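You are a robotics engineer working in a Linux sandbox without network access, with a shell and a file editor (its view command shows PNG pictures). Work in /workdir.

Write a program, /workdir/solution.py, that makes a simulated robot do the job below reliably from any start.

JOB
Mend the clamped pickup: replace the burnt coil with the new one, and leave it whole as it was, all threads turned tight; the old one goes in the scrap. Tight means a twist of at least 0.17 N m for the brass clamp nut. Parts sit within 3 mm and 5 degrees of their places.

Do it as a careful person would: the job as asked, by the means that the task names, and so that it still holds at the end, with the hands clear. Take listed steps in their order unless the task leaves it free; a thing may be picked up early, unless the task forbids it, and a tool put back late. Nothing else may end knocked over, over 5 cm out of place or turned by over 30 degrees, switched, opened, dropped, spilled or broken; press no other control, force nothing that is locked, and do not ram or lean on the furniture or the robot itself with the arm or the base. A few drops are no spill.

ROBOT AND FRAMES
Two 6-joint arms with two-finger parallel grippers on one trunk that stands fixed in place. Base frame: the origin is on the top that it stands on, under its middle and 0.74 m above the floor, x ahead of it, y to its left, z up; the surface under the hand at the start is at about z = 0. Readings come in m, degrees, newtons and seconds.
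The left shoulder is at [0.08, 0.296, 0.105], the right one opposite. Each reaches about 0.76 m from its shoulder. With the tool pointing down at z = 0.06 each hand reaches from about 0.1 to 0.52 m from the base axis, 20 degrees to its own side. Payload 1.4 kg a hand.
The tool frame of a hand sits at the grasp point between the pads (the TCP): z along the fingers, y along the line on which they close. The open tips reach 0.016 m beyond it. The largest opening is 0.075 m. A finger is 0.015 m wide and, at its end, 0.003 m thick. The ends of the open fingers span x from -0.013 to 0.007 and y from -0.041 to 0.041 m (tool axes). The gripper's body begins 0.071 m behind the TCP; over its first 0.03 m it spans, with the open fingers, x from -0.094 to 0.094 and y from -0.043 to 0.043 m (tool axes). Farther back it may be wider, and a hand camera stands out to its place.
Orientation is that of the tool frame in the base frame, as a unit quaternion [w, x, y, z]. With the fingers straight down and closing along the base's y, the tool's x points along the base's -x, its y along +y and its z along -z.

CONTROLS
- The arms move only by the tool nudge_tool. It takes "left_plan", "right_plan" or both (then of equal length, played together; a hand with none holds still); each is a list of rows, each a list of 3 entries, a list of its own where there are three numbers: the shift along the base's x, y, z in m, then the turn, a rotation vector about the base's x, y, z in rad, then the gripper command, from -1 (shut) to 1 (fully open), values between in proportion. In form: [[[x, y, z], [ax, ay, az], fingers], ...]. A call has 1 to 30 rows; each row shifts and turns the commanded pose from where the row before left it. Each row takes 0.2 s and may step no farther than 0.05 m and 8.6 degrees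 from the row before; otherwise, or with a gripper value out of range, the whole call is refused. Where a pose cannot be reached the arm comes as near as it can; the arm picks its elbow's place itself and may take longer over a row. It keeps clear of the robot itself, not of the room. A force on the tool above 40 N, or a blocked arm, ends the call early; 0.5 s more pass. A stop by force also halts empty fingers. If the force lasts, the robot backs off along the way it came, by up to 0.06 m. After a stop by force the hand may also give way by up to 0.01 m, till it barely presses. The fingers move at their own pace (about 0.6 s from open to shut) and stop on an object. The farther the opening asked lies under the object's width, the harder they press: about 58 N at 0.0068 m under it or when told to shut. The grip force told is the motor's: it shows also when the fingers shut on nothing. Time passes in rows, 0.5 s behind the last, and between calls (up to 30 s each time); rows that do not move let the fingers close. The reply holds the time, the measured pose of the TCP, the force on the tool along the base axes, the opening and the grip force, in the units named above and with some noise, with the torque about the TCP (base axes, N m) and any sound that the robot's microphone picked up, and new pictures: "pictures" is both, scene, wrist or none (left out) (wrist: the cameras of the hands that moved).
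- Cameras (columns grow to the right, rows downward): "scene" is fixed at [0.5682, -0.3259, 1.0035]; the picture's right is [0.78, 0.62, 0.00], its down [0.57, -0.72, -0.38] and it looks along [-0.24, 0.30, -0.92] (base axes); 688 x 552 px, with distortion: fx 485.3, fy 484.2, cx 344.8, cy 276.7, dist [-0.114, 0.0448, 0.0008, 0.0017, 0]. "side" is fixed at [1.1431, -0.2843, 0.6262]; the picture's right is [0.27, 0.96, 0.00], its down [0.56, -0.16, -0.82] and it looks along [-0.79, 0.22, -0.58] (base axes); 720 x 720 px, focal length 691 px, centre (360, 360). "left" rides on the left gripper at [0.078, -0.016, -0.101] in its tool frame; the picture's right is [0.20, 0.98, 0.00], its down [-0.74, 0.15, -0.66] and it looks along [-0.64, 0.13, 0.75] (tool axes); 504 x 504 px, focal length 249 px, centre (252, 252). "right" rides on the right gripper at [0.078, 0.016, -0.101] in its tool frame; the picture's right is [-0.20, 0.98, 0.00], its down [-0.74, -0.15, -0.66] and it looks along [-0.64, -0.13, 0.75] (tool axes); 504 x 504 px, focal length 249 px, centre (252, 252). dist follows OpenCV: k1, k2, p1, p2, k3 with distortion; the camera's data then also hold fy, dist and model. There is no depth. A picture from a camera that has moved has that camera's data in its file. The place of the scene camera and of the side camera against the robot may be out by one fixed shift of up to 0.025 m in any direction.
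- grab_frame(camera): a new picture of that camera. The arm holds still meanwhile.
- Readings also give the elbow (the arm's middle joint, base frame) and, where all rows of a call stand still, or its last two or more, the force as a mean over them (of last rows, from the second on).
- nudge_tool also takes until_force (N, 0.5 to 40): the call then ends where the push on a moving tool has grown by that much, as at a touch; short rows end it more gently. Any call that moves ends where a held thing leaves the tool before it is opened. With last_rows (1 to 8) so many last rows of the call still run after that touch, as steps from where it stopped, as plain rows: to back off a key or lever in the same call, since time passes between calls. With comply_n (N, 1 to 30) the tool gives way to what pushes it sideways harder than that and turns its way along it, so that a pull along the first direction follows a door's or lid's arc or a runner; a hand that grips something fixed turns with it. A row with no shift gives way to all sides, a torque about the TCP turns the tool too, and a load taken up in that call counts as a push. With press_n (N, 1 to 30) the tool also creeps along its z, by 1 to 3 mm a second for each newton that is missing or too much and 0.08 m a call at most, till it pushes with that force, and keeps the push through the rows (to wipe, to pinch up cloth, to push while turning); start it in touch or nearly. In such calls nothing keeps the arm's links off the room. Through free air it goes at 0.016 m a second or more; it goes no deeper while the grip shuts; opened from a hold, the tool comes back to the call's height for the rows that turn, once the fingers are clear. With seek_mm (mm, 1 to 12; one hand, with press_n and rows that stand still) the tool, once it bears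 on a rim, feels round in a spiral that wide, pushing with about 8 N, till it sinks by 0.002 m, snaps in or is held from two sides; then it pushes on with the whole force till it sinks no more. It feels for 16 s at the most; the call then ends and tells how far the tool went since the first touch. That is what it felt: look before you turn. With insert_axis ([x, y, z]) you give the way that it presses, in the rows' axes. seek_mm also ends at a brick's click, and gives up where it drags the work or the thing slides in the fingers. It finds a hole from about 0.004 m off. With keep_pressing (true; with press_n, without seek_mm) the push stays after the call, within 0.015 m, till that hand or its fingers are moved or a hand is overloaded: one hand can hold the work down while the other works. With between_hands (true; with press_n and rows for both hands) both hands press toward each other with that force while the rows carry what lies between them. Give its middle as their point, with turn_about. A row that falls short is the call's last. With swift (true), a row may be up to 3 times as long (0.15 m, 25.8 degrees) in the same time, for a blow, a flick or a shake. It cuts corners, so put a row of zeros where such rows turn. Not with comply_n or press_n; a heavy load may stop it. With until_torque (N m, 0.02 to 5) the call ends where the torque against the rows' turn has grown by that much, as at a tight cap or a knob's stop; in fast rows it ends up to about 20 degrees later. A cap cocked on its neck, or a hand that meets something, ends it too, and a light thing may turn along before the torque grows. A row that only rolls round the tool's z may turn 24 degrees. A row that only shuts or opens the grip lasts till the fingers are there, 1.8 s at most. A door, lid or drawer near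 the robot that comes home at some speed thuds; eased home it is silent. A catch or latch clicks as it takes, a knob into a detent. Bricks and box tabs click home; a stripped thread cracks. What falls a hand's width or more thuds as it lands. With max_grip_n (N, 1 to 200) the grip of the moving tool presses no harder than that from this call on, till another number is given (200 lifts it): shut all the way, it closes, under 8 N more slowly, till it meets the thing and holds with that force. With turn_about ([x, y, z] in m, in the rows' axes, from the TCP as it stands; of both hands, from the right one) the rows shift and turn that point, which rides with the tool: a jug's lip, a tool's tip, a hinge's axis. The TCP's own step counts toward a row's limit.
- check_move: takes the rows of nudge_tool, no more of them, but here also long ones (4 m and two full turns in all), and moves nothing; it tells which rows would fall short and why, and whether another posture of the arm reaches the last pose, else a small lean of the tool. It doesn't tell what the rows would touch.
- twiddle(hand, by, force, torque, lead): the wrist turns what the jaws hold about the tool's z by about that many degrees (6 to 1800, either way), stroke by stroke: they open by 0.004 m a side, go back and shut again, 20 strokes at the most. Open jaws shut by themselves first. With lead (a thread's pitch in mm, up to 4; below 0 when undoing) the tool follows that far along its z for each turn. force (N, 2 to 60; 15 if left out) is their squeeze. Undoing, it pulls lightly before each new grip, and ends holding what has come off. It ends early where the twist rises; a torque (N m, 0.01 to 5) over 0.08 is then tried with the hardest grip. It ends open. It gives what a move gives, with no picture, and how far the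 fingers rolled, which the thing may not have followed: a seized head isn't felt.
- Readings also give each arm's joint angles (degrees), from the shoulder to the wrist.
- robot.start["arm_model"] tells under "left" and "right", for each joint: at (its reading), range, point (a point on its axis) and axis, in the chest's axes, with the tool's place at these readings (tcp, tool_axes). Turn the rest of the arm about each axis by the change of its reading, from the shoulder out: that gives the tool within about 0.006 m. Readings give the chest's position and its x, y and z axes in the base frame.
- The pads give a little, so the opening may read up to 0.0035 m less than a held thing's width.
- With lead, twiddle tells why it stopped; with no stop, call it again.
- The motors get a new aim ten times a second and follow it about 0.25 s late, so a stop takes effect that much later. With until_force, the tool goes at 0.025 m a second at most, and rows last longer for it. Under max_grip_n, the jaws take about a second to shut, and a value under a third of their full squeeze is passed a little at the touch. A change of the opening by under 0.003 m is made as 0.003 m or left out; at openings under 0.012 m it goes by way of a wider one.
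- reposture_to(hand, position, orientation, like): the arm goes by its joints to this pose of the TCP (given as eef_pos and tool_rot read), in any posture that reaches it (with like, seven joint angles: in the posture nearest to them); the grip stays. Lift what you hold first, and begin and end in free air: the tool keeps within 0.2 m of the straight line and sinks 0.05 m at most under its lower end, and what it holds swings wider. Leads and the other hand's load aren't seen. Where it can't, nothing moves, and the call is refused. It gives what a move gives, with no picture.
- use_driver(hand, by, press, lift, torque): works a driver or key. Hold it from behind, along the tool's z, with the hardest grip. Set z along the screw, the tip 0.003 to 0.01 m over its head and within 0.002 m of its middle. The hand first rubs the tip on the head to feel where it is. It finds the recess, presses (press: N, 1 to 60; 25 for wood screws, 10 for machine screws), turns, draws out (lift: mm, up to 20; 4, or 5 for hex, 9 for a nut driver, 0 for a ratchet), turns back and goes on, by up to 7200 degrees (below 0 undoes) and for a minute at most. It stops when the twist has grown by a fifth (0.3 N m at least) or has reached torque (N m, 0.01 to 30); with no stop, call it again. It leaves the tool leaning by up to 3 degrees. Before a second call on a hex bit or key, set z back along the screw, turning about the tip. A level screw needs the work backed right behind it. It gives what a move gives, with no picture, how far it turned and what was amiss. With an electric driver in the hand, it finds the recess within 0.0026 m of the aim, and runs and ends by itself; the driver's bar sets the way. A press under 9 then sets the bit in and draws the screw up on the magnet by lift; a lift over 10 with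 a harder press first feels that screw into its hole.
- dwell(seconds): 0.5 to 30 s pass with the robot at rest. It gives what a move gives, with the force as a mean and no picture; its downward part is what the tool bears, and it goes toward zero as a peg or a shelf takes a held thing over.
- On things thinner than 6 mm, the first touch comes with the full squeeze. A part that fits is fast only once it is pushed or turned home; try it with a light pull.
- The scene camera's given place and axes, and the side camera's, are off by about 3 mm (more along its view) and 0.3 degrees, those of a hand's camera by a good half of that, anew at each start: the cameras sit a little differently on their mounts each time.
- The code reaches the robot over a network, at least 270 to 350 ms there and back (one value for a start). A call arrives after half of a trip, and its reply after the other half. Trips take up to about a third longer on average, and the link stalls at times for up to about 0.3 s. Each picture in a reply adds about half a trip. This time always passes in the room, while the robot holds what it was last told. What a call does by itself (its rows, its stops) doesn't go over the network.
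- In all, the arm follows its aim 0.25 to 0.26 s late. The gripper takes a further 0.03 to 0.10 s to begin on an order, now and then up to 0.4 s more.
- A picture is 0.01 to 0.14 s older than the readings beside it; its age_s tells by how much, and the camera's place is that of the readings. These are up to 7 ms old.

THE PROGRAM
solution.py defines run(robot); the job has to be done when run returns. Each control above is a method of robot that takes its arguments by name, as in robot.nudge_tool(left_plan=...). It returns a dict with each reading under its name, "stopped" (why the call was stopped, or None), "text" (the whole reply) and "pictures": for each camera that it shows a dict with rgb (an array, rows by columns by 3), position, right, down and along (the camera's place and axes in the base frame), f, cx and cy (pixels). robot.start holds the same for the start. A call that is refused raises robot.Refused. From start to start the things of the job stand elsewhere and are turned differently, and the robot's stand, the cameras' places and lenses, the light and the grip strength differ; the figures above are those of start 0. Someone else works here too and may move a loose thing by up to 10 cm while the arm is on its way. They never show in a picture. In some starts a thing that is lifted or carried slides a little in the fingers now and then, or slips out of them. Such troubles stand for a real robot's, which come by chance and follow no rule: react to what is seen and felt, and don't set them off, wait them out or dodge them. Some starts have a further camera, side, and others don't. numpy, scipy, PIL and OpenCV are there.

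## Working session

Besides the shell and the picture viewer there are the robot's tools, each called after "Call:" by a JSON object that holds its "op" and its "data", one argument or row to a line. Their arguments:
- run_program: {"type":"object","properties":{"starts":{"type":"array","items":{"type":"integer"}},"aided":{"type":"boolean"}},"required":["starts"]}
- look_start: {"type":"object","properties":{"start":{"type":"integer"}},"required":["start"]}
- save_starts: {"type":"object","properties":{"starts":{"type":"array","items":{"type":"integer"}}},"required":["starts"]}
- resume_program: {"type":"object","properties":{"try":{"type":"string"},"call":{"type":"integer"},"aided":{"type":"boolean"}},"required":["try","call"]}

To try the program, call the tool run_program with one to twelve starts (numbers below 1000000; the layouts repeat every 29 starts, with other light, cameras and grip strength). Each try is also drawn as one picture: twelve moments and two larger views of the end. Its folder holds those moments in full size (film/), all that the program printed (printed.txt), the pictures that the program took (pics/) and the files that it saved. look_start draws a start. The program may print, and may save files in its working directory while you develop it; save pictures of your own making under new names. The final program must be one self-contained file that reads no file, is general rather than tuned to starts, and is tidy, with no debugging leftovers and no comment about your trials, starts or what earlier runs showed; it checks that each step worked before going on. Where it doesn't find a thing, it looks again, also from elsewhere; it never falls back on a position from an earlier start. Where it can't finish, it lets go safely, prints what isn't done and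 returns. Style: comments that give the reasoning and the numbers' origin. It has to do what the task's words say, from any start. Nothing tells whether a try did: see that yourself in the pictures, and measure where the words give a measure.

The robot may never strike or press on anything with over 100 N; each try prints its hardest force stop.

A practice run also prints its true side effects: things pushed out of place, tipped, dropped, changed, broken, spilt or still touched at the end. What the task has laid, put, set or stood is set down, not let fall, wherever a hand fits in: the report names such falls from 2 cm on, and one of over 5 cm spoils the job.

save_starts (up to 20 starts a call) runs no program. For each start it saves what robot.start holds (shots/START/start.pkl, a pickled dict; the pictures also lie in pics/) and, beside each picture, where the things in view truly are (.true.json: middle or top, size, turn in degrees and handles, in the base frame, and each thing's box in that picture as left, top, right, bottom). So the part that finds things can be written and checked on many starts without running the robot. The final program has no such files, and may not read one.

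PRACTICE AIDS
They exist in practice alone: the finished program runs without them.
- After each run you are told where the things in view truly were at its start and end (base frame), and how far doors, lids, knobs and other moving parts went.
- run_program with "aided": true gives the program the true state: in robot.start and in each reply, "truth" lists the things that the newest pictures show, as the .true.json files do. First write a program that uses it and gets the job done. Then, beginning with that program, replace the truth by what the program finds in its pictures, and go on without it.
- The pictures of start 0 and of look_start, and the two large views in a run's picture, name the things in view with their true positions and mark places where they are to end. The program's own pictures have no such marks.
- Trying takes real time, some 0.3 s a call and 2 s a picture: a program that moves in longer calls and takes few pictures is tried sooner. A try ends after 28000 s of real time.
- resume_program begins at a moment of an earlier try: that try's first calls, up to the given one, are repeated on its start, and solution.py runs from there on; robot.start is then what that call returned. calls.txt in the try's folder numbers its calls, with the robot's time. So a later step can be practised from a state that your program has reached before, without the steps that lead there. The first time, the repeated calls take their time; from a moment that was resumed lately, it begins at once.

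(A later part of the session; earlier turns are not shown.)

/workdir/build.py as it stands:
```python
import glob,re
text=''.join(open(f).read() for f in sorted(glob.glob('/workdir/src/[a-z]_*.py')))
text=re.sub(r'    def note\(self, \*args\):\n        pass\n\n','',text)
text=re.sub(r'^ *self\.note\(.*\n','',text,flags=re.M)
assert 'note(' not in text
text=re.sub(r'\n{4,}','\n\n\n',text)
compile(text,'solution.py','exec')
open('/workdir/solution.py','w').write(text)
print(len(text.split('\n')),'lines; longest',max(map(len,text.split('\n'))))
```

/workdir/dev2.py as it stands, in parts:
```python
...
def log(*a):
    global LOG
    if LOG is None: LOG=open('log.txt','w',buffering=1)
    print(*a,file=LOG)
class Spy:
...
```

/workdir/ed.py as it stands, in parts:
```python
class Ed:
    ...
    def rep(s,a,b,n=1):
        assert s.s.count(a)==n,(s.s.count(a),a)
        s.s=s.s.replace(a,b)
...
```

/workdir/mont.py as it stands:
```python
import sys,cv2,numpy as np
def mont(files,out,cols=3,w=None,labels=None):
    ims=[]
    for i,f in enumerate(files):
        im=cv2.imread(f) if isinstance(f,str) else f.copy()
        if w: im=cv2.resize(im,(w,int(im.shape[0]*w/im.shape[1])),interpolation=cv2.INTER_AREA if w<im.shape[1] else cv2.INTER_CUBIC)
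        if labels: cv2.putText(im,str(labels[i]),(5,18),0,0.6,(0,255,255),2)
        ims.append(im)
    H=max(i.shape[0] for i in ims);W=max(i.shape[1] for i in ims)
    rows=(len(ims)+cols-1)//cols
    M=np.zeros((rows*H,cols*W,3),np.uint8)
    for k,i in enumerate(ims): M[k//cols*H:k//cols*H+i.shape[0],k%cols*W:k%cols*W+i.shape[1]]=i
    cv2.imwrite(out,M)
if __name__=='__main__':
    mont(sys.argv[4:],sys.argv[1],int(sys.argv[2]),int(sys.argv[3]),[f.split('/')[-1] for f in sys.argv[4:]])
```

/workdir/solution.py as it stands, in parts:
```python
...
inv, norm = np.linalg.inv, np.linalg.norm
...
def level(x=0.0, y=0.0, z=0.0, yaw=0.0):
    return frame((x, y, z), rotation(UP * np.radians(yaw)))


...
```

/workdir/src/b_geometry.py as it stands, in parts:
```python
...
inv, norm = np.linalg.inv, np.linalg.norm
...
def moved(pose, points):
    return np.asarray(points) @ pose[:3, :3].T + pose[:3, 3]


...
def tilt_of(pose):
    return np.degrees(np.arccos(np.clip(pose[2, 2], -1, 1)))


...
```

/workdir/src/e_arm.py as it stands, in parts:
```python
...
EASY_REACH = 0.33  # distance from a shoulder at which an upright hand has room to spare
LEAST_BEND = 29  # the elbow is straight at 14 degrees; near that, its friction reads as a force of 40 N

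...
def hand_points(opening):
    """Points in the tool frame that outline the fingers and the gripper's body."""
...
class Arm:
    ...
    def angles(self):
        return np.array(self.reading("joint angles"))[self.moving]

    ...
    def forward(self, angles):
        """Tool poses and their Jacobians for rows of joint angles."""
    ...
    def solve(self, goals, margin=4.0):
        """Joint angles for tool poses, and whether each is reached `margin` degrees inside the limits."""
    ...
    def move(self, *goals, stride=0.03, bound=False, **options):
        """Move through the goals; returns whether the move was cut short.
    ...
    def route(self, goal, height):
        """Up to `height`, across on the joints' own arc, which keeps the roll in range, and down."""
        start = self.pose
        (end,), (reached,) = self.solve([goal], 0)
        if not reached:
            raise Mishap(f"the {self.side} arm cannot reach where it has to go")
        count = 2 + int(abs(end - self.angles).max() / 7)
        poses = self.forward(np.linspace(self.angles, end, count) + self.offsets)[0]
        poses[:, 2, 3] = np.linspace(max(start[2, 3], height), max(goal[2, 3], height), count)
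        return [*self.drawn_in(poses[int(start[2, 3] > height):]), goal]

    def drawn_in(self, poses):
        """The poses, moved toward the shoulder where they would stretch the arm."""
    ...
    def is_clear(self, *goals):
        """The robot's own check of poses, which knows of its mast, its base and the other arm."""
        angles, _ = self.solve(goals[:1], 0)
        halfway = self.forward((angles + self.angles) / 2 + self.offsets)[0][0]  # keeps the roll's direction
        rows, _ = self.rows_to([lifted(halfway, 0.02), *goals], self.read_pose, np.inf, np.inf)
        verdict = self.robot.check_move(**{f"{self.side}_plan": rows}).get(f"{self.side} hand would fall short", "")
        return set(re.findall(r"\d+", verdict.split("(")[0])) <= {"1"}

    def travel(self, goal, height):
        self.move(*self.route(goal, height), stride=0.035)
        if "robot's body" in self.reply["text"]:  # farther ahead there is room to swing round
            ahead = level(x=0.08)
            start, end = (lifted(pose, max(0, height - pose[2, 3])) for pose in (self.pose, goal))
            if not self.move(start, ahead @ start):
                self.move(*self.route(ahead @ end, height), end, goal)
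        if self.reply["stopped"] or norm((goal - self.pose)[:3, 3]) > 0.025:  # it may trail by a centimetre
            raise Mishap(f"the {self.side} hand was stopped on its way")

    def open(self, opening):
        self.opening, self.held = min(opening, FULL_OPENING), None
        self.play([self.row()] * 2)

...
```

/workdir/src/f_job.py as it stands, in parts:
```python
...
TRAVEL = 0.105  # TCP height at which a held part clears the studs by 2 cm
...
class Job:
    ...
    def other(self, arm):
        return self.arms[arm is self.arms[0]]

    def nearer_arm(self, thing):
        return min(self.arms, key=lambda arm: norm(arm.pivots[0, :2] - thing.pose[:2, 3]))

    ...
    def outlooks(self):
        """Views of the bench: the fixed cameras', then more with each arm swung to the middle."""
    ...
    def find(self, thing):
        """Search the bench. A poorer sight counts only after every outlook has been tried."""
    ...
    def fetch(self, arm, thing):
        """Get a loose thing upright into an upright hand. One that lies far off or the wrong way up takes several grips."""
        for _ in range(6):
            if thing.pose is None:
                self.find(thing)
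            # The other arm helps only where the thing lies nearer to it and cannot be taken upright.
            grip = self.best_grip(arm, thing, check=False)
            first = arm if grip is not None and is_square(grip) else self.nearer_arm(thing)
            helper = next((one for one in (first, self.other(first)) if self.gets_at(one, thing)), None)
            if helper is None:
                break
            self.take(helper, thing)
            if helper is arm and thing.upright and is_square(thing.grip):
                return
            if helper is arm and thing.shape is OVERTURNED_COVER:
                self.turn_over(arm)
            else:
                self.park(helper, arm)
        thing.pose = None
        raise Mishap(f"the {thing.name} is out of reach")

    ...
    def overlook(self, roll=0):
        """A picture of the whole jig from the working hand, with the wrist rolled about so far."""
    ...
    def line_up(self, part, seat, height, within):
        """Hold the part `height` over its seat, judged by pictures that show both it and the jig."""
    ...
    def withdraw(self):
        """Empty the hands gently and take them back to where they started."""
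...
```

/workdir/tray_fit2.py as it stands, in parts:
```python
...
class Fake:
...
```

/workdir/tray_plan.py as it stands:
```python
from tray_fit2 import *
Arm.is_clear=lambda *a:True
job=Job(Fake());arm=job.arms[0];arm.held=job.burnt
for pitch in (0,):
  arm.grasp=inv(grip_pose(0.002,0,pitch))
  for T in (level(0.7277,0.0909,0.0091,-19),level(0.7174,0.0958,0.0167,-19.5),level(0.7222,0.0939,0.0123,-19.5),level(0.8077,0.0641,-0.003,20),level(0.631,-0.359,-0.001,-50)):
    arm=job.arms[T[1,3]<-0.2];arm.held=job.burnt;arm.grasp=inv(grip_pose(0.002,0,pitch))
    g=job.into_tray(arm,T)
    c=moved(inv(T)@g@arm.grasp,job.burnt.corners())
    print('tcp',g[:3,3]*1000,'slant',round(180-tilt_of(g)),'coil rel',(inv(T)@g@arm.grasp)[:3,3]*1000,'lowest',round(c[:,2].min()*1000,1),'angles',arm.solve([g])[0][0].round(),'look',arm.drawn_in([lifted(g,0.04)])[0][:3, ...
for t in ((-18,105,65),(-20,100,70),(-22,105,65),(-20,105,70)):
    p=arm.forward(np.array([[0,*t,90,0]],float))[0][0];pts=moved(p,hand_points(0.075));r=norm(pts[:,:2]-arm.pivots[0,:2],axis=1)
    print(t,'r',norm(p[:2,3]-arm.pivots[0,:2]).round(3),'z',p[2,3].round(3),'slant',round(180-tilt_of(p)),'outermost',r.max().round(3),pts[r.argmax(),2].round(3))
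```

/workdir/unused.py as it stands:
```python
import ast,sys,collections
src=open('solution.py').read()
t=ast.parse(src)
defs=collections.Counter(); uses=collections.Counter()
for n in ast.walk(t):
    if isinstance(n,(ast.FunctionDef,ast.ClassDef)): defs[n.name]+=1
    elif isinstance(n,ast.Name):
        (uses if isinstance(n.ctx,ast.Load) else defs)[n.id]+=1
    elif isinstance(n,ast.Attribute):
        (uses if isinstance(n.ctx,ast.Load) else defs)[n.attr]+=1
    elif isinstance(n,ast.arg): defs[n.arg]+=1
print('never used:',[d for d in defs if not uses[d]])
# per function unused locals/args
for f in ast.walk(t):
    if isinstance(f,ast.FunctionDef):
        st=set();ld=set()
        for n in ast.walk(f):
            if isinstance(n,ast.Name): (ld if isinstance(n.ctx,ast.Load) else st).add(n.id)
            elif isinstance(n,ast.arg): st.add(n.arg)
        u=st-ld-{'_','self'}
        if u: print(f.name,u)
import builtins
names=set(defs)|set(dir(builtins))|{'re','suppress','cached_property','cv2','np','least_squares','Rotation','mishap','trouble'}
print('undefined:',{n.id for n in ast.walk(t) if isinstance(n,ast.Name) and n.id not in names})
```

```bash
cd /workdir && sed -i 's/job.arms\[T\[1,3\]<-0.2\]/job.arms[int(T[1,3]<-0.2)]/' tray_plan.py && python3 tray_plan.py
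```

```text
tcp [719.6  91.2  48.7] slant 50 coil rel [ 6.  0. 28.] lowest 16.4 angles [13. 64. 43. 23. 87. 87.] look [719.6  91.2  88.7]
tcp [709.3  96.   56.3] slant 50 coil rel [ 6. -0. 28.] lowest 16.4 angles [13. 60. 51. 20. 87. 87.] look [709.3  96.   96.3]
tcp [714.1  94.1  51.9] slant 50 coil rel [ 6.  0. 28.] lowest 16.4 angles [13. 62. 48. 21. 87. 87.] look [714.1  94.1  91.9]
tcp [768.4  59.1  58.8] slant 70 coil rel [-24.    0.   55.7] lowest 41.4 angles [15. 74. 39. -2. 88. 89.] look [768.4  59.1  98.8]
tcp [ 620.7 -351.8   28.6] slant 20 coil rel [-6.  -0.  12.9] lowest 4.3 angles [-10.  57.  45.  58.  89.  71.] look [ 620.7 -351.8   68.6]
(-18, 105, 65) r 0.254 z 0.196 slant 28 outermost 0.307 0.303
(-20, 100, 70) r 0.243 z 0.225 slant 30 outermost 0.292 0.333
(-22, 105, 65) r 0.247 z 0.212 slant 32 outermost 0.292 0.322
(-20, 105, 70) r 0.23 z 0.198 slant 25 outermost 0.289 0.302
```

```bash
cd /workdir && python3 - <<'EOF'
from tray_fit2 import *
job=Job(Fake());arm=job.arms[0]
for t in ((-25,107,78),(-25,105,80),(-28,108,78),(-25,110,75),(-30,110,75)):
    p=arm.forward(np.array([[0,*t,90,0]],float))[0][0];pts=moved(p,hand_points(0.075));r=norm(pts[:,:2]-arm.pivots[0,:2],axis=1);low=pts[:,2]<0.275
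    print(t,'r',norm(p[:2,3]-arm.pivots[0,:2]).round(3),'z',p[2,3].round(3),'slant',round(180-tilt_of(p)),'outermost',r.max().round(3),pts[r.argmax(),2].round(3),'under 0.275',r[low].max().round(3))
EOF
grep -n "home" src/*.py; sed -n '/def slip_on/,/does not go on/p' src/f_job.py
```

```text
(-25, 107, 78) r 0.184 z 0.197 slant 20 outermost 0.251 0.296 under 0.275 0.239
(-25, 105, 80) r 0.18 z 0.205 slant 20 outermost 0.248 0.304 under 0.275 0.232
(-28, 108, 78) r 0.176 z 0.201 slant 22 outermost 0.241 0.302 under 0.275 0.226
(-25, 110, 75) r 0.188 z 0.185 slant 20 outermost 0.256 0.284 under 0.275 0.244
(-30, 110, 75) r 0.181 z 0.199 slant 25 outermost 0.24 0.303 under 0.275 0.227
src/e_arm.py:56:        self.home = self.angles
src/f_job.py:353:        self.send_home(other)
src/f_job.py:355:    def send_home(self, arm):
src/f_job.py:356:        if abs(arm.angles - arm.home).max() > 5:
src/f_job.py:357:            arm.travel(arm.forward(arm.home[None] + arm.offsets)[0][0], TRAVEL + 0.02)
src/f_job.py:975:                self.send_home(arm)
    def slip_on(self, part, seat):
        """Lower the held part onto its seat. After a miss, aim a little to each side in turn."""
        arm = self.arm
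        entry = part.entry - THREAD_LENGTH * part.round
        aims = 0.0008 * np.array([(0, 0), (0, 0), (1, 0), (-1, 0), (0, 1), (0, -1), (2, 0), (-2, 0), (0, 0)])
        for misses, aim in enumerate(aims):
            self.line_up(part, seat @ level(*aim), entry + 0.0045, 0.001 if part is self.cover else 0.0006)
            height = (inv(self.jig.pose @ seat) @ part.pose)[2, 3]
            self.touch_down(arm, lifted(arm.pose, -height), entry, 6 + misses / 2)
            height = self.misplacement(part, seat)[2]
            if height < 0.003:
                return
            arm.move(lifted(arm.pose, entry + 0.0045 - height), stride=0.005)
        raise Mishap(f"the {part.name} does not go on")
```

```bash
cd /workdir && python3 - <<'EOF'
from ed import Ed
with Ed('src/e_arm.py') as e:
    e.rep('''LEAST_BEND = 29''','''TUCKED = (-28, 108, 78, 90, 0)  # joints 2 to 6 with the hand 0.2 m up and 0.18 m from the shoulder
LEAST_BEND = 29''')
    e.rep('''        return [*self.drawn_in(poses[int(start[2, 3] > height):]), goal]
''','''        angles, _ = self.solve(self.drawn_in(poses[int(start[2, 3] > height):]), 1)
        return [*self.forward(angles + self.offsets)[0], goal]  # where a joint is at its end, the hand gives way
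''')
    e.rep('''    def travel(self, goal, height):
        self.move(*self.route(goal, height), stride=0.035)
''','''    def pose_at(self, *angles):
        return self.forward(np.array([angles]) + self.offsets)[0][0]

    @property
    def at_home(self):
        return abs(self.angles - self.home).max() < 5

    def travel(self, goal, height):
        """The start pose may be close beside something tall, so the arm tucks in before it swings away."""
        if self.at_home:
            self.cross(self.pose_at(self.home[0], *TUCKED), height)
        self.cross(goal, height)

    def go_home(self):
        if not self.at_home:
            self.cross(self.pose_at(self.home[0], *TUCKED), 0.125)
            self.cross(self.pose_at(*self.home), 0.125)

    def cross(self, goal, height):
        self.move(*self.route(goal, height), stride=0.035)
''')
    e.rep('''        halfway = self.forward((angles + self.angles) / 2 + self.offsets)[0][0]  # keeps''','''        halfway = self.pose_at(*(angles[0] + self.angles) / 2)  # keeps''')
    e.rep('''    def go_home(self):
        if not self.at_home:
            self.cross(self.pose_at(self.home[0], *TUCKED), 0.125)
            self.cross(self.pose_at(*self.home), 0.125)
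''','''    def go_home(self, height):
        if not self.at_home:
            self.cross(self.pose_at(self.home[0], *TUCKED), height)
            self.cross(self.pose_at(*self.home), height)
''')
with Ed('src/f_job.py') as e:
    e.rep('''        self.send_home(other)

    def send_home(self, arm):
        if abs(arm.angles - arm.home).max() > 5:
            arm.travel(arm.forward(arm.home[None] + arm.offsets)[0][0], TRAVEL + 0.02)
''','''        other.go_home(TRAVEL + 0.02)
''')
    e.rep('''                self.send_home(arm)''','''                arm.go_home(TRAVEL + 0.02)''')
    e.rep('''        aims = 0.0008 * np.array([(0, 0), (0, 0), (1, 0), (-1, 0), (0, 1), (0, -1), (2, 0), (-2, 0), (0, 0)])
        for misses, aim in enumerate(aims):
            self.line_up(part, seat @ level(*aim), entry''','''        aims = 0.0008 * np.array([(0, 0)] * 3 + [(1, 0), (-1, 0), (0, 1), (0, -1), (2, 0), (-2, 0), (0, 2), (0, -2)])
        error = np.zeros(2)
        for misses, aim in enumerate(aims):
            self.line_up(part, seat @ level(*error + aim), entry''')
    e.rep('''            if height < 0.003:
                return
''','''            if height < 0.003:
                return
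            # Pictures err mostly along the line of sight. A part that has missed stands at a known height, which tells how far.
            if abs(height - entry) < 0.0025:
                sight = moved(inv(part.pose) @ arm.pose, arm.mount[:3, 3])
                error = sight[:2] / sight[2] * (height - entry)
''')
    e.rep("entry, 6 + misses / 2)","entry, 6 + 0.4 * misses)")
EOF
python3 build.py && python3 unused.py && cat > stub_paths.py <<'EOF'
import sys;sys.path.insert(0,'/workdir')
from dev2 import *
import core
def run(robot):
    """Practice only: every outlook, the look over the jig and the way home."""
    job=Job(Spy(robot))
    try:
        for v in job.outlooks(): pass
        job.find(job.jig);job.arm=job.nearer_arm(job.jig)
        for roll in (0,-90,90):
            job.overlook(roll);job.arm.go_home(0.125)
    except Exception as e:
        import traceback;log(traceback.format_exc());print('FAILED',repr(e))
    job.withdraw()
    print([l[:200] for l in open('log.txt') if 'stopped' in l or 'out of reach' in l])
EOF
cp stub_paths.py solution.py
```

```text
1751 lines; longest 131
never used: ['__init__', '_']
blue_paint {'light'}
brass {'light'}
red_plastic {'light'}
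outline {'eye'}
hides {'eye', 'margin'}
undefined: set()
```

Call:
{"op": "run_program", "data": {
  "starts": [202,0,1,23,11,14],
  "aided": true
}}

```text
start 202: the program ran to its end; ended at 95 s after 49 calls; force stops 0; side effects: none; picture: runs/041_start202/film.png
truly, at the start (base frame, m): potting jig middle [0.118, -0.15, 0.033], turned 3.0 degrees; magnet plate middle [0.118, -0.15, 0.028], turned 3.0 degrees; new coil middle [0.327, -0.361, 0.016], turned -5.0 degrees; cream pickup cover middle [0.118, -0.15, 0.034], turned 3.0 degrees; blue clamp bar middle [0.118, -0.15, 0.048], turned 3.0 degrees; brass clamp nut middle [0.056, -0.153, 0.059], turned 3.0 degrees; brass clamp nut middle [0.18, -0.147, 0.059], turned 3.0 degrees; scrap top [0.629, -0.359, 0.004], turned -50.0 degrees; coil board middle [0.344, -0.283, 0.005], turned -55.0 degrees; scrap tray middle [0.629, -0.359, 0.013], turned -50.0 degrees; pickup leaflet middle [0.454, 0.077, 0.133], turned -55.0 degrees; blue cloth middle [-0.09, 0.254, 0.019], its own corners [[-0.117, 0.209, 0.001], [-0.019, 0.2, 0.001], [-0.029, 0.22, 0.063], [-0.159, 0.38, 0.001]], 24% lying open
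truly, at the end (base frame, m): potting jig middle [0.118, -0.15, 0.033], turned 3.0 degrees; magnet plate middle [0.118, -0.15, 0.028], turned 3.0 degrees; new coil middle [0.327, -0.361, 0.016], turned -5.0 degrees; cream pickup cover middle [0.118, -0.15, 0.034], turned 3.0 degrees; blue clamp bar middle [0.118, -0.15, 0.048], turned 3.0 degrees; brass clamp nut middle [0.056, -0.153, 0.059], turned 3.0 degrees; brass clamp nut middle [0.18, -0.147, 0.059], turned 3.0 degrees; scrap top [0.629, -0.359, 0.004], turned -50.0 degrees; coil board middle [0.344, -0.283, 0.005], turned -55.0 degrees; scrap tray middle [0.629, -0.359, 0.013], turned -50.0 degrees; pickup leaflet middle [0.454, 0.077, 0.133], turned -55.0 degrees; blue cloth middle [-0.09, 0.254, 0.019], its own corners [[-0.117, 0.209, 0.001], [-0.019, 0.2, 0.001], [-0.029, 0.22, 0.063], [-0.159, 0.38, 0.001]], 24% lying open
[]

start 0: the program ran to its end; ended at 96 s after 47 calls; force stops 0; side effects: none; picture: runs/041_start0/film.png
truly, at the start (base frame, m): potting jig middle [0.134, -0.131, 0.033], turned -43.0 degrees; magnet plate middle [0.134, -0.131, 0.028], turned -43.0 degrees; new coil middle [0.553, -0.064, 0.016], turned 44.0 degrees; cream pickup cover middle [0.134, -0.131, 0.034], turned -43.0 degrees; blue clamp bar middle [0.134, -0.131, 0.048], turned -43.0 degrees; brass clamp nut middle [0.089, -0.089, 0.059], turned -43.0 degrees; brass clamp nut middle [0.18, -0.173, 0.059], turned -43.0 degrees; scrap top [0.713, 0.106, 0.004], turned -20.0 degrees; pickup leaflet middle [0.381, 0.344, 0.133], turned -3.0 degrees; coil board middle [0.454, -0.003, 0.005], turned 9.0 degrees; scrap tray middle [0.713, 0.106, 0.013], turned -20.0 degrees
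truly, at the end (base frame, m): potting jig middle [0.134, -0.131, 0.033], turned -43.0 degrees; magnet plate middle [0.134, -0.131, 0.028], turned -43.0 degrees; new coil middle [0.553, -0.064, 0.016], turned 44.0 degrees; cream pickup cover middle [0.134, -0.131, 0.034], turned -43.0 degrees; blue clamp bar middle [0.134, -0.131, 0.048], turned -43.0 degrees; brass clamp nut middle [0.089, -0.089, 0.059], turned -43.0 degrees; brass clamp nut middle [0.18, -0.173, 0.059], turned -43.0 degrees; scrap top [0.713, 0.106, 0.004], turned -20.0 degrees; pickup leaflet middle [0.381, 0.344, 0.133], turned -3.0 degrees; coil board middle [0.454, -0.003, 0.005], turned 9.0 degrees; scrap tray middle [0.713, 0.106, 0.013], turned -20.0 degrees
[]

start 1: the program ran to its end; ended at 96 s after 49 calls; force stops 0; side effects: none; picture: runs/041_start1/film.png
truly, at the start (base frame, m): potting jig middle [0.194, 0.048, 0.033], turned -51.0 degrees; magnet plate middle [0.194, 0.048, 0.028], turned -51.0 degrees; new coil middle [0.391, -0.051, 0.013], turned 60.0 degrees; cream pickup cover middle [0.194, 0.048, 0.034], turned -51.0 degrees; blue clamp bar middle [0.194, 0.048, 0.048], turned -51.0 degrees; brass clamp nut middle [0.155, 0.096, 0.059], turned -51.0 degrees; brass clamp nut middle [0.234, 0.0, 0.059], turned -51.0 degrees; scrap top [0.788, 0.058, 0.004], turned 19.0 degrees; pickup leaflet middle [0.367, 0.343, 0.133], turned -1.0 degrees; coil board middle [0.53, -0.005, 0.005], turned 0.0 degrees; scrap tray middle [0.788, 0.058, 0.013], turned 19.0 degrees
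truly, at the end (base frame, m): potting jig middle [0.194, 0.048, 0.033], turned -51.0 degrees; magnet plate middle [0.194, 0.048, 0.028], turned -51.0 degrees; new coil middle [0.391, -0.051, 0.013], turned 60.0 degrees; cream pickup cover middle [0.194, 0.048, 0.034], turned -51.0 degrees; blue clamp bar middle [0.194, 0.048, 0.048], turned -51.0 degrees; brass clamp nut middle [0.155, 0.096, 0.059], turned -51.0 degrees; brass clamp nut middle [0.234, 0.0, 0.059], turned -51.0 degrees; scrap top [0.788, 0.058, 0.004], turned 19.0 degrees; pickup leaflet middle [0.367, 0.343, 0.133], turned -1.0 degrees; coil board middle [0.53, -0.005, 0.005], turned 0.0 degrees; scrap tray middle [0.788, 0.058, 0.013], turned 19.0 degrees
[]

start 23: the program ran to its end; ended at 98 s after 49 calls; force stops 0; side effects: none; picture: runs/041_start23/film.png
truly, at the start (base frame, m): potting jig middle [0.175, 0.207, 0.033], turned -84.0 degrees; magnet plate middle [0.175, 0.207, 0.028], turned -84.0 degrees; new coil middle [0.122, 0.008, 0.016], turned 136.0 degrees; cream pickup cover middle [0.175, 0.207, 0.034], turned -84.0 degrees; blue clamp bar middle [0.175, 0.207, 0.048], turned -84.0 degrees; brass clamp nut middle [0.168, 0.269, 0.059], turned -84.0 degrees; brass clamp nut middle [0.182, 0.145, 0.059], turned -84.0 degrees; scrap top [0.275, -0.295, 0.004], turned -89.0 degrees; scrap tray middle [0.275, -0.295, 0.013], turned -89.0 degrees; pickup leaflet middle [0.526, 0.096, 0.133], turned -80.0 degrees; coil board middle [0.193, -0.032, 0.005], turned -87.0 degrees; blue cloth middle [0.266, 0.643, 0.019], its own corners [[0.216, 0.63, 0.001], [0.278, 0.555, 0.001], [0.285, 0.576, 0.063], [0.306, 0.781, 0.001]], 24% lying open
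truly, at the end (base frame, m): potting jig middle [0.175, 0.207, 0.033], turned -84.0 degrees; magnet plate middle [0.175, 0.207, 0.028], turned -84.0 degrees; new coil middle [0.122, 0.008, 0.016], turned 136.0 degrees; cream pickup cover middle [0.175, 0.207, 0.034], turned -84.0 degrees; blue clamp bar middle [0.175, 0.207, 0.048], turned -84.0 degrees; brass clamp nut middle [0.168, 0.269, 0.059], turned -84.0 degrees; brass clamp nut middle [0.182, 0.145, 0.059], turned -84.0 degrees; scrap top [0.275, -0.295, 0.004], turned -89.0 degrees; scrap tray middle [0.275, -0.295, 0.013], turned -89.0 degrees; pickup leaflet middle [0.526, 0.096, 0.133], turned -80.0 degrees; coil board middle [0.193, -0.032, 0.005], turned -87.0 degrees; blue cloth middle [0.266, 0.643, 0.019], its own corners [[0.216, 0.63, 0.001], [0.278, 0.555, 0.001], [0.285, 0.576, 0.063], [0.306, 0.781, 0.001]], 24% lying open
[]

start 11: the program ran to its end; ended at 89 s after 47 calls; force stops 0; side effects: none; picture: runs/041_start11/film.png
truly, at the start (base frame, m): potting jig middle [0.205, -0.137, 0.033], turned 36.0 degrees; magnet plate middle [0.205, -0.137, 0.028], turned 36.0 degrees; new coil middle [0.593, -0.012, 0.016], turned 38.0 degrees; cream pickup cover middle [0.205, -0.137, 0.034], turned 36.0 degrees; blue clamp bar middle [0.205, -0.137, 0.048], turned 36.0 degrees; brass clamp nut middle [0.154, -0.174, 0.059], turned 36.0 degrees; brass clamp nut middle [0.255, -0.101, 0.059], turned 36.0 degrees; scrap top [0.78, 0.087, 0.004], turned 13.0 degrees; pickup leaflet middle [0.388, 0.359, 0.133], turned 3.0 degrees; coil board middle [0.542, -0.004, 0.005], turned -4.0 degrees
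truly, at the end (base frame, m): potting jig middle [0.205, -0.137, 0.033], turned 36.0 degrees; magnet plate middle [0.205, -0.137, 0.028], turned 36.0 degrees; new coil middle [0.593, -0.012, 0.016], turned 38.0 degrees; cream pickup cover middle [0.205, -0.137, 0.034], turned 36.0 degrees; blue clamp bar middle [0.205, -0.137, 0.048], turned 36.0 degrees; brass clamp nut middle [0.154, -0.174, 0.059], turned 36.0 degrees; brass clamp nut middle [0.255, -0.101, 0.059], turned 36.0 degrees; scrap top [0.78, 0.087, 0.004], turned 13.0 degrees; pickup leaflet middle [0.388, 0.359, 0.133], turned 3.0 degrees; coil board middle [0.542, -0.004, 0.005], turned -4.0 degrees
[]

start 14: the program ran to its end; ended at 93 s after 49 calls; force stops 0; side effects: none; picture: runs/041_start14/film.png
truly, at the start (base frame, m): potting jig middle [0.286, 0.309, 0.033], turned -85.0 degrees; magnet plate middle [0.286, 0.309, 0.028], turned -85.0 degrees; new coil middle [0.252, 0.058, 0.016], turned 12.0 degrees; cream pickup cover middle [0.286, 0.309, 0.034], turned -85.0 degrees; blue clamp bar middle [0.286, 0.309, 0.048], turned -85.0 degrees; brass clamp nut middle [0.281, 0.37, 0.059], turned -85.0 degrees; brass clamp nut middle [0.291, 0.247, 0.059], turned -85.0 degrees; scrap top [0.302, -0.204, 0.004], turned -92.0 degrees; scrap tray middle [0.302, -0.204, 0.013], turned -92.0 degrees; pickup leaflet middle [0.568, 0.199, 0.133], turned -78.0 degrees; coil board middle [0.247, 0.042, 0.005], turned -105.0 degrees; blue cloth middle [0.316, 0.693, 0.019], its own corners [[0.266, 0.68, 0.001], [0.328, 0.605, 0.001], [0.335, 0.626, 0.063], [0.356, 0.831, 0.001]], 24% lying open
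truly, at the end (base frame, m): potting jig middle [0.286, 0.309, 0.033], turned -85.0 degrees; magnet plate middle [0.286, 0.309, 0.028], turned -85.0 degrees; new coil middle [0.252, 0.058, 0.016], turned 12.0 degrees; cream pickup cover middle [0.286, 0.309, 0.034], turned -85.0 degrees; blue clamp bar middle [0.286, 0.309, 0.048], turned -85.0 degrees; brass clamp nut middle [0.281, 0.37, 0.059], turned -85.0 degrees; brass clamp nut middle [0.291, 0.247, 0.059], turned -85.0 degrees; scrap top [0.302, -0.204, 0.004], turned -92.0 degrees; scrap tray middle [0.302, -0.204, 0.013], turned -92.0 degrees; pickup leaflet middle [0.568, 0.199, 0.133], turned -78.0 degrees; coil board middle [0.247, 0.042, 0.005], turned -105.0 degrees; blue cloth middle [0.316, 0.693, 0.019], its own corners [[0.266, 0.68, 0.001], [0.328, 0.605, 0.001], [0.335, 0.626, 0.063], [0.356, 0.831, 0.001]], 24% lying open
[]
```

```bash
cd /workdir && python3 build.py && wc -l solution.py && python3 unused.py && ls runs | tail -20
```

```text
1751 lines; longest 131
1750 solution.py
never used: ['__init__', '_']
blue_paint {'light'}
brass {'light'}
red_plastic {'light'}
outline {'eye'}
hides {'margin', 'eye'}
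undefined: set()
035_start207
035_start208
035_start209
036_start203
036_start204
036_start208
037_start203
038_start203
039_start203
040_start145
040_start202
040_start203
040_start204
040_start58
041_start0
041_start1
041_start11
041_start14
041_start202
041_start23
```

```bash
cd /workdir && cat src/a_head.py src/b_geometry.py src/c_things.py
```

```text
"""Replace the burnt coil of the clamped pickup."""

import re
from contextlib import suppress
from functools import cached_property

import cv2
import numpy as np
from scipy.optimize import least_squares
from scipy.spatial.transform import Rotation


# ---------------------------------------------------------------- frames
# Poses are 4 x 4 matrices, lengths are in metres, and angles are in degrees unless
# they belong to a rotation vector.

inv, norm = np.linalg.inv, np.linalg.norm
UP = np.array([0.0, 0.0, 1.0])


def rotation(vector):
    return Rotation.from_rotvec(vector).as_matrix()


def rotation_vector(matrix):
    return Rotation.from_matrix(matrix[..., :3, :3]).as_rotvec()


def frame(place=(0, 0, 0), axes=None):
    pose = np.eye(4)
    pose[:3, 3] = place
    if axes is not None:
        pose[:3, :3] = axes
    return pose


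def level(x=0.0, y=0.0, z=0.0, yaw=0.0):
    return frame((x, y, z), rotation(UP * np.radians(yaw)))


def lifted(pose, height):
    return level(z=height) @ pose


def moved(pose, points):
    return np.asarray(points) @ pose[:3, :3].T + pose[:3, 3]


def twist(six):
    return frame(six[:3], rotation(six[3:]))


def untwist(pose):
    return np.r_[pose[:3, 3], rotation_vector(pose)]


def yaw_of(pose):
    return np.degrees(np.arctan2(pose[1, 0], pose[0, 0]))


def tilt_of(pose):
    return np.degrees(np.arccos(np.clip(pose[2, 2], -1, 1)))


def wrapped(angle, period=360):
    return (angle + period / 2) % period - period / 2


def spread(across, height, tilt, yaw):
    """Standard deviations of a pose in its own axes, from millimetres and degrees."""
    return np.r_[np.ones(2) * across / 1000, height / 1000, np.radians(np.r_[np.ones(2) * tilt, yaw])]


def steps(reach, step):
    return np.arange(-(reach // step), reach // step + 1) * step


def grid(*axes):
    return np.stack(np.meshgrid(*axes, indexing="ij"), axis=-1)


# ---------------------------------------------------------------- shapes

class Block:
    """An upright prism with a rounded rectangle for its outline; a flat mark if it has no height.

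    `edges` names the edges that show well in pictures: (t)op rim, (b)ottom rim, (s)ides.
    A block without any is only a bounding box.
    """

    def __init__(self, length, width, corner, bottom, top, x=0.0, y=0.0, fillet=0.0, edges="tb"):
        self.bottom, self.top, self.fillet, self.edges = bottom, top, fillet, edges
        self.centre, self.size = np.array([x, y]), np.array([length, width])
        half = self.size / 2 - corner
        points, normals = [], []
        for quarter, signs in enumerate(((1, 1), (-1, 1), (-1, -1), (1, -1))):
            count = max(3, round(corner / 0.001)) if corner else 0
            for angle in (quarter + (np.arange(count) + 0.5) / max(count, 1)) * np.pi / 2:
                normals.append(np.array([np.cos(angle), np.sin(angle)]))
                points.append(half * signs + corner * normals[-1])
            normal = np.array(((0, 1), (-1, 0), (0, -1), (1, 0))[quarter], float)
            side = 2 * half[quarter % 2]
            count = round(side / 0.002)
            for along in (np.arange(count) + 0.5) / max(count, 1) * side:
                normals.append(normal)
                points.append(half * signs + corner * normal + along * np.array([-normal[1], normal[0]]))
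        self.points = np.c_[np.array(points) + self.centre, np.zeros(len(points))]
        self.normals = np.c_[np.array(normals), np.zeros(len(points))]
        angles = np.arange(16) * np.pi / 8
        around = np.c_[np.cos(angles), np.sin(angles)]
        self.planes = np.r_[np.c_[around, np.zeros(16)], [UP, -UP]]
        self.offsets = np.r_[abs(around) @ half + corner + around @ self.centre, top, -bottom]

    def outline(self, eye):
        """Points on the edges that face the eye, and the edges' directions there."""
        facing = np.sum((eye - self.points) * self.normals, axis=1) > 0
        tangents = np.cross(UP, self.normals)
        points, directions = [np.zeros((0, 3))], [np.zeros((0, 3))]
        if "t" in self.edges:
            # A rounded rim shows where the ray grazes it, or half way round on the near side.
            core = self.points + self.top * UP - self.fillet * (self.normals + UP)
            out = np.where(facing[:, None], self.normals + UP, np.cross(tangents, eye - core))
            shown = facing | (eye[2] > self.top)
            points.append((core + self.fillet * out / norm(out, axis=1, keepdims=True))[shown])
            directions.append(tangents[shown])
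        if "b" in self.edges:
            shown = facing | (eye[2] < self.bottom)
            points.append(self.points[shown] + self.bottom * UP)
            directions.append(-tangents[shown])
        if "s" in self.edges:
            radius, away = self.size[0] / 2, eye[:2] - self.centre
            heights = np.arange(self.bottom + 0.002, self.top - 0.001, 0.002)
            for sign in (-1, 1) if norm(away) > 2 * radius else ():
                angle = np.arctan2(away[1], away[0]) + sign * np.arccos(radius / norm(away))
                flank = self.centre + radius * np.array([np.cos(angle), np.sin(angle)])
                points.append(np.c_[np.tile(flank, (len(heights), 1)), heights])
                directions.append(np.tile(-sign * UP, (len(heights), 1)))
        return np.vstack(points), np.vstack(directions)

    def hides(self, eye, points, margin):
        """Which of the points lie behind this block, grown by `margin`."""
        if self.top == self.bottom or not self.edges:
            return np.zeros(len(points), bool)
        slope = (points - eye) @ self.planes.T
        reach = (self.offsets + margin - self.planes @ eye) / np.where(slope == 0, 1e-12, slope)
        return np.where(slope < 0, reach, 0).max(axis=1) < np.where(slope >= 0, reach, 1).min(axis=1)

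    def headroom(self, points):
        """Height of the points over this block, taken 4 mm too wide."""
        over = (abs(points[..., :2] - self.centre) < self.size / 2 + 0.004).all(axis=-1)
        return np.where(over, points[..., 2] - self.top, np.inf)


class Wire:
    """A chain of straight edges that hides nothing."""

    def __init__(self, corners):
        pairs = list(zip(corners[:-1], corners[1:]))
        pieces = [np.linspace(a, b, 3 + int(norm(b - a) / 0.002))[1:-1] for a, b in pairs]
        self.points = np.vstack(pieces)
        self.directions = np.vstack([np.tile((b - a) / norm(b - a), (len(piece), 1))
                                     for (a, b), piece in zip(pairs, pieces)])

    def outline(self, eye):
        return self.points, self.directions

    def hides(self, eye, points, margin):
        return np.zeros(len(points), bool)


class Placed:
    """A block set at a pose."""

    def __init__(self, block, pose):
        self.block, self.pose, self.back = block, pose, inv(pose)

    def outline(self, eye):
        points, directions = self.block.outline(moved(self.back, eye))
        return moved(self.pose, points), directions @ self.pose[:3, :3].T

    def hides(self, eye, points, margin):
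        return self.block.hides(moved(self.back, eye), moved(self.back, points), margin)

    def headroom(self, points):
        return self.block.headroom(moved(self.back, points))


def placed(shape, pose):
    return [Placed(block, pose) for block in shape]


def disc(diameter, bottom, top=None, x=0.0, edges="t", fillet=0.0):
    return Block(diameter, diameter, diameter / 2, bottom, bottom if top is None else top, x, 0.0, fillet, edges)


def on_side(block):
    """The shape of a block that lies on its long side."""
    length, width = block.size
    return [Block(length, block.top, 0, 0, width, edges=""),
            Placed(block, frame((0, block.top / 2, width / 2), rotation([np.pi / 2, 0, 0])))]


def outline_of(shape, pose, eye, others=()):
    """The edge points of a shape, in its own frame, that neither it nor the other blocks hide."""
    own_eye = moved(inv(pose), eye)
    pieces = [block.outline(own_eye) for block in shape]
    points, directions = (np.vstack(arrays) for arrays in zip(*pieces))
    owner = np.repeat(np.arange(len(shape)), [len(piece[0]) for piece in pieces])
    hidden = np.zeros(len(points), bool)
    for index, block in enumerate(shape):
        hidden |= block.hides(own_eye, points, -0.0005) & (owner != index)
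    for block in others:
        hidden |= block.hides(eye, moved(pose, points), 0.0005)
    return points[~hidden], directions[~hidden]


# ---------------------------------------------------------------- the things of the job
# Sizes are those of the parts as the hand cameras show them. Each shape has its origin
# under its middle and its length along x.

STUD_X, STUD_TOP = 0.062, 0.066
PIN_X, PIN_TOP = 0.025, 0.037
BOARD_TOP, TRAY_FLOOR, TRAY_RIM = 0.009, 0.004, 0.025
PITCH = 0.001  # rise of a nut in one turn
THREAD_LENGTH = 0.006  # a nut that has risen so far is free


# Colours are tests on View.colours, in which the mat is (0, 0, 1).
def mat(red, blue, light):
    return (np.hypot(red, blue) < 0.075) & (light > 0.4) & (light < 1.6)


def board(red, blue, light):
    return (abs(red - 0.5) < 0.17) & (abs(blue - 0.08) < 0.06) & (light > 0.35)


def not_bench(red, blue, light):
    return ~mat(red, blue, light) & ~board(red, blue, light)


def orange(red, blue, light):
    return (red > np.where(light > 1.35, 0.27, 0.45)) & (blue < -0.04 - 0.12 * red) & (blue > -red)


def scorched(red, blue, light):
    return (abs(red + blue - 0.3) < 0.14) & (abs(red - blue - 0.43) < 0.28) & (light < 1.15)


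def cream(red, blue, light):
    return (abs(red - 0.14) < 0.1) & (abs(blue + 0.06) < 0.17) & (light > 1.15)


def blue_paint(red, blue, light):
    return blue - red > 0.15


def brass(red, blue, light):
    return (blue < -0.25) & (red < -blue)


def red_plastic(red, blue, light):
    return (red > 0.68) & (abs(blue) < 0.13)


class Thing:
    """A thing of the job and what is believed about it.

    `shapes` are the ways it can lie, the upright one first. `seat` is its place in the jig's
    frame, and `entry` how far over that it first meets the pins, the coil or the studs.
    """

    def __init__(self, name, shapes, colour, seat=(0, 0, 0), entry=0.0):
        self.name, self.shapes, self.colour = name, shapes, colour
        self.seat, self.entry = frame(seat), entry
        self.pose = None
        self.grip = None  # the tool's pose in its frame when it was last taken
        self.slant = 0  # how far the hand has to lean outward over its seat
        self.astray = False  # dropped, or not found where it was put, and not held since
        self.lie(shapes[0])

    def lie(self, shape):
        self.shape, self.upright = shape, shape is self.shapes[0]
        (self.length, self.width), self.height = shape[0].size, shape[0].top
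        self.round, self.sideways = self.length == self.width, self.height > self.width

    def lies_under(self, pose, margin):
        x, y, _ = abs(moved(inv(self.pose), pose[:3, 3]))
        return x < self.length / 2 + margin and y < self.width / 2 + margin

    def corners(self):
        return grid([-self.length / 2, self.length / 2], [-self.width / 2, self.width / 2],
                    [0, self.height]).reshape(-1, 3)


def pole_marks(height):
    return [disc(0.0047, height, x=0.01 * (index - 2.5)) for index in range(6)]


# The jig's sides mirror the mat, so only its top rim is of use.
JIG = [Block(0.1591, 0.0689, 0, 0, 0.018, fillet=0.001, edges="t"),
       *(disc(0.005, 0.018, STUD_TOP, x, "ts") for x in (-STUD_X, STUD_X))]
MAGNETS = [Block(0.0884, 0.0157, 0, 0.018, 0.025, y=y, edges="t") for y in (-0.0116, 0.0116)]
PINS = [disc(0.0033, 0.025, PIN_TOP, x, "ts") for x in (-PIN_X, PIN_X)]
COIL = [Block(0.080, 0.0304, 0.0152, 0, 0.0133), *pole_marks(0.0133)]
COVER = [Block(0.0882, 0.038, 0.0062, 0, 0.0178, fillet=0.0003), *pole_marks(0.0178)]
OVERTURNED_COVER = [COVER[0], Block(0.0822, 0.032, 0.0035, 0.0178, 0.0178, edges="t")]
BAR = [Block(0.148, 0.0218, 0.0053, 0.0006, 0.0105, fillet=0.0007),
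       *(disc(0.0078, 0.0105, x=x) for x in (-STUD_X, STUD_X))]
NUT = [disc(0.0244, 0.0002, 0.0123, edges="tb", fillet=0.0006), disc(0.006, 0.0123)]
TRAY = [Block(0.150, 0.110, 0.012, 0, TRAY_RIM)]

# The ways a dropped part may come to lie. All but the cover are the same on both faces.
COILS = [COIL, on_side(COIL[0])]
COVERS = [COVER, on_side(COVER[0]), OVERTURNED_COVER]
BARS = [BAR, on_side(BAR[0])]
NUTS = [NUT, on_side(disc(0.0244, 0, 0.0123, edges="tbs"))]
```

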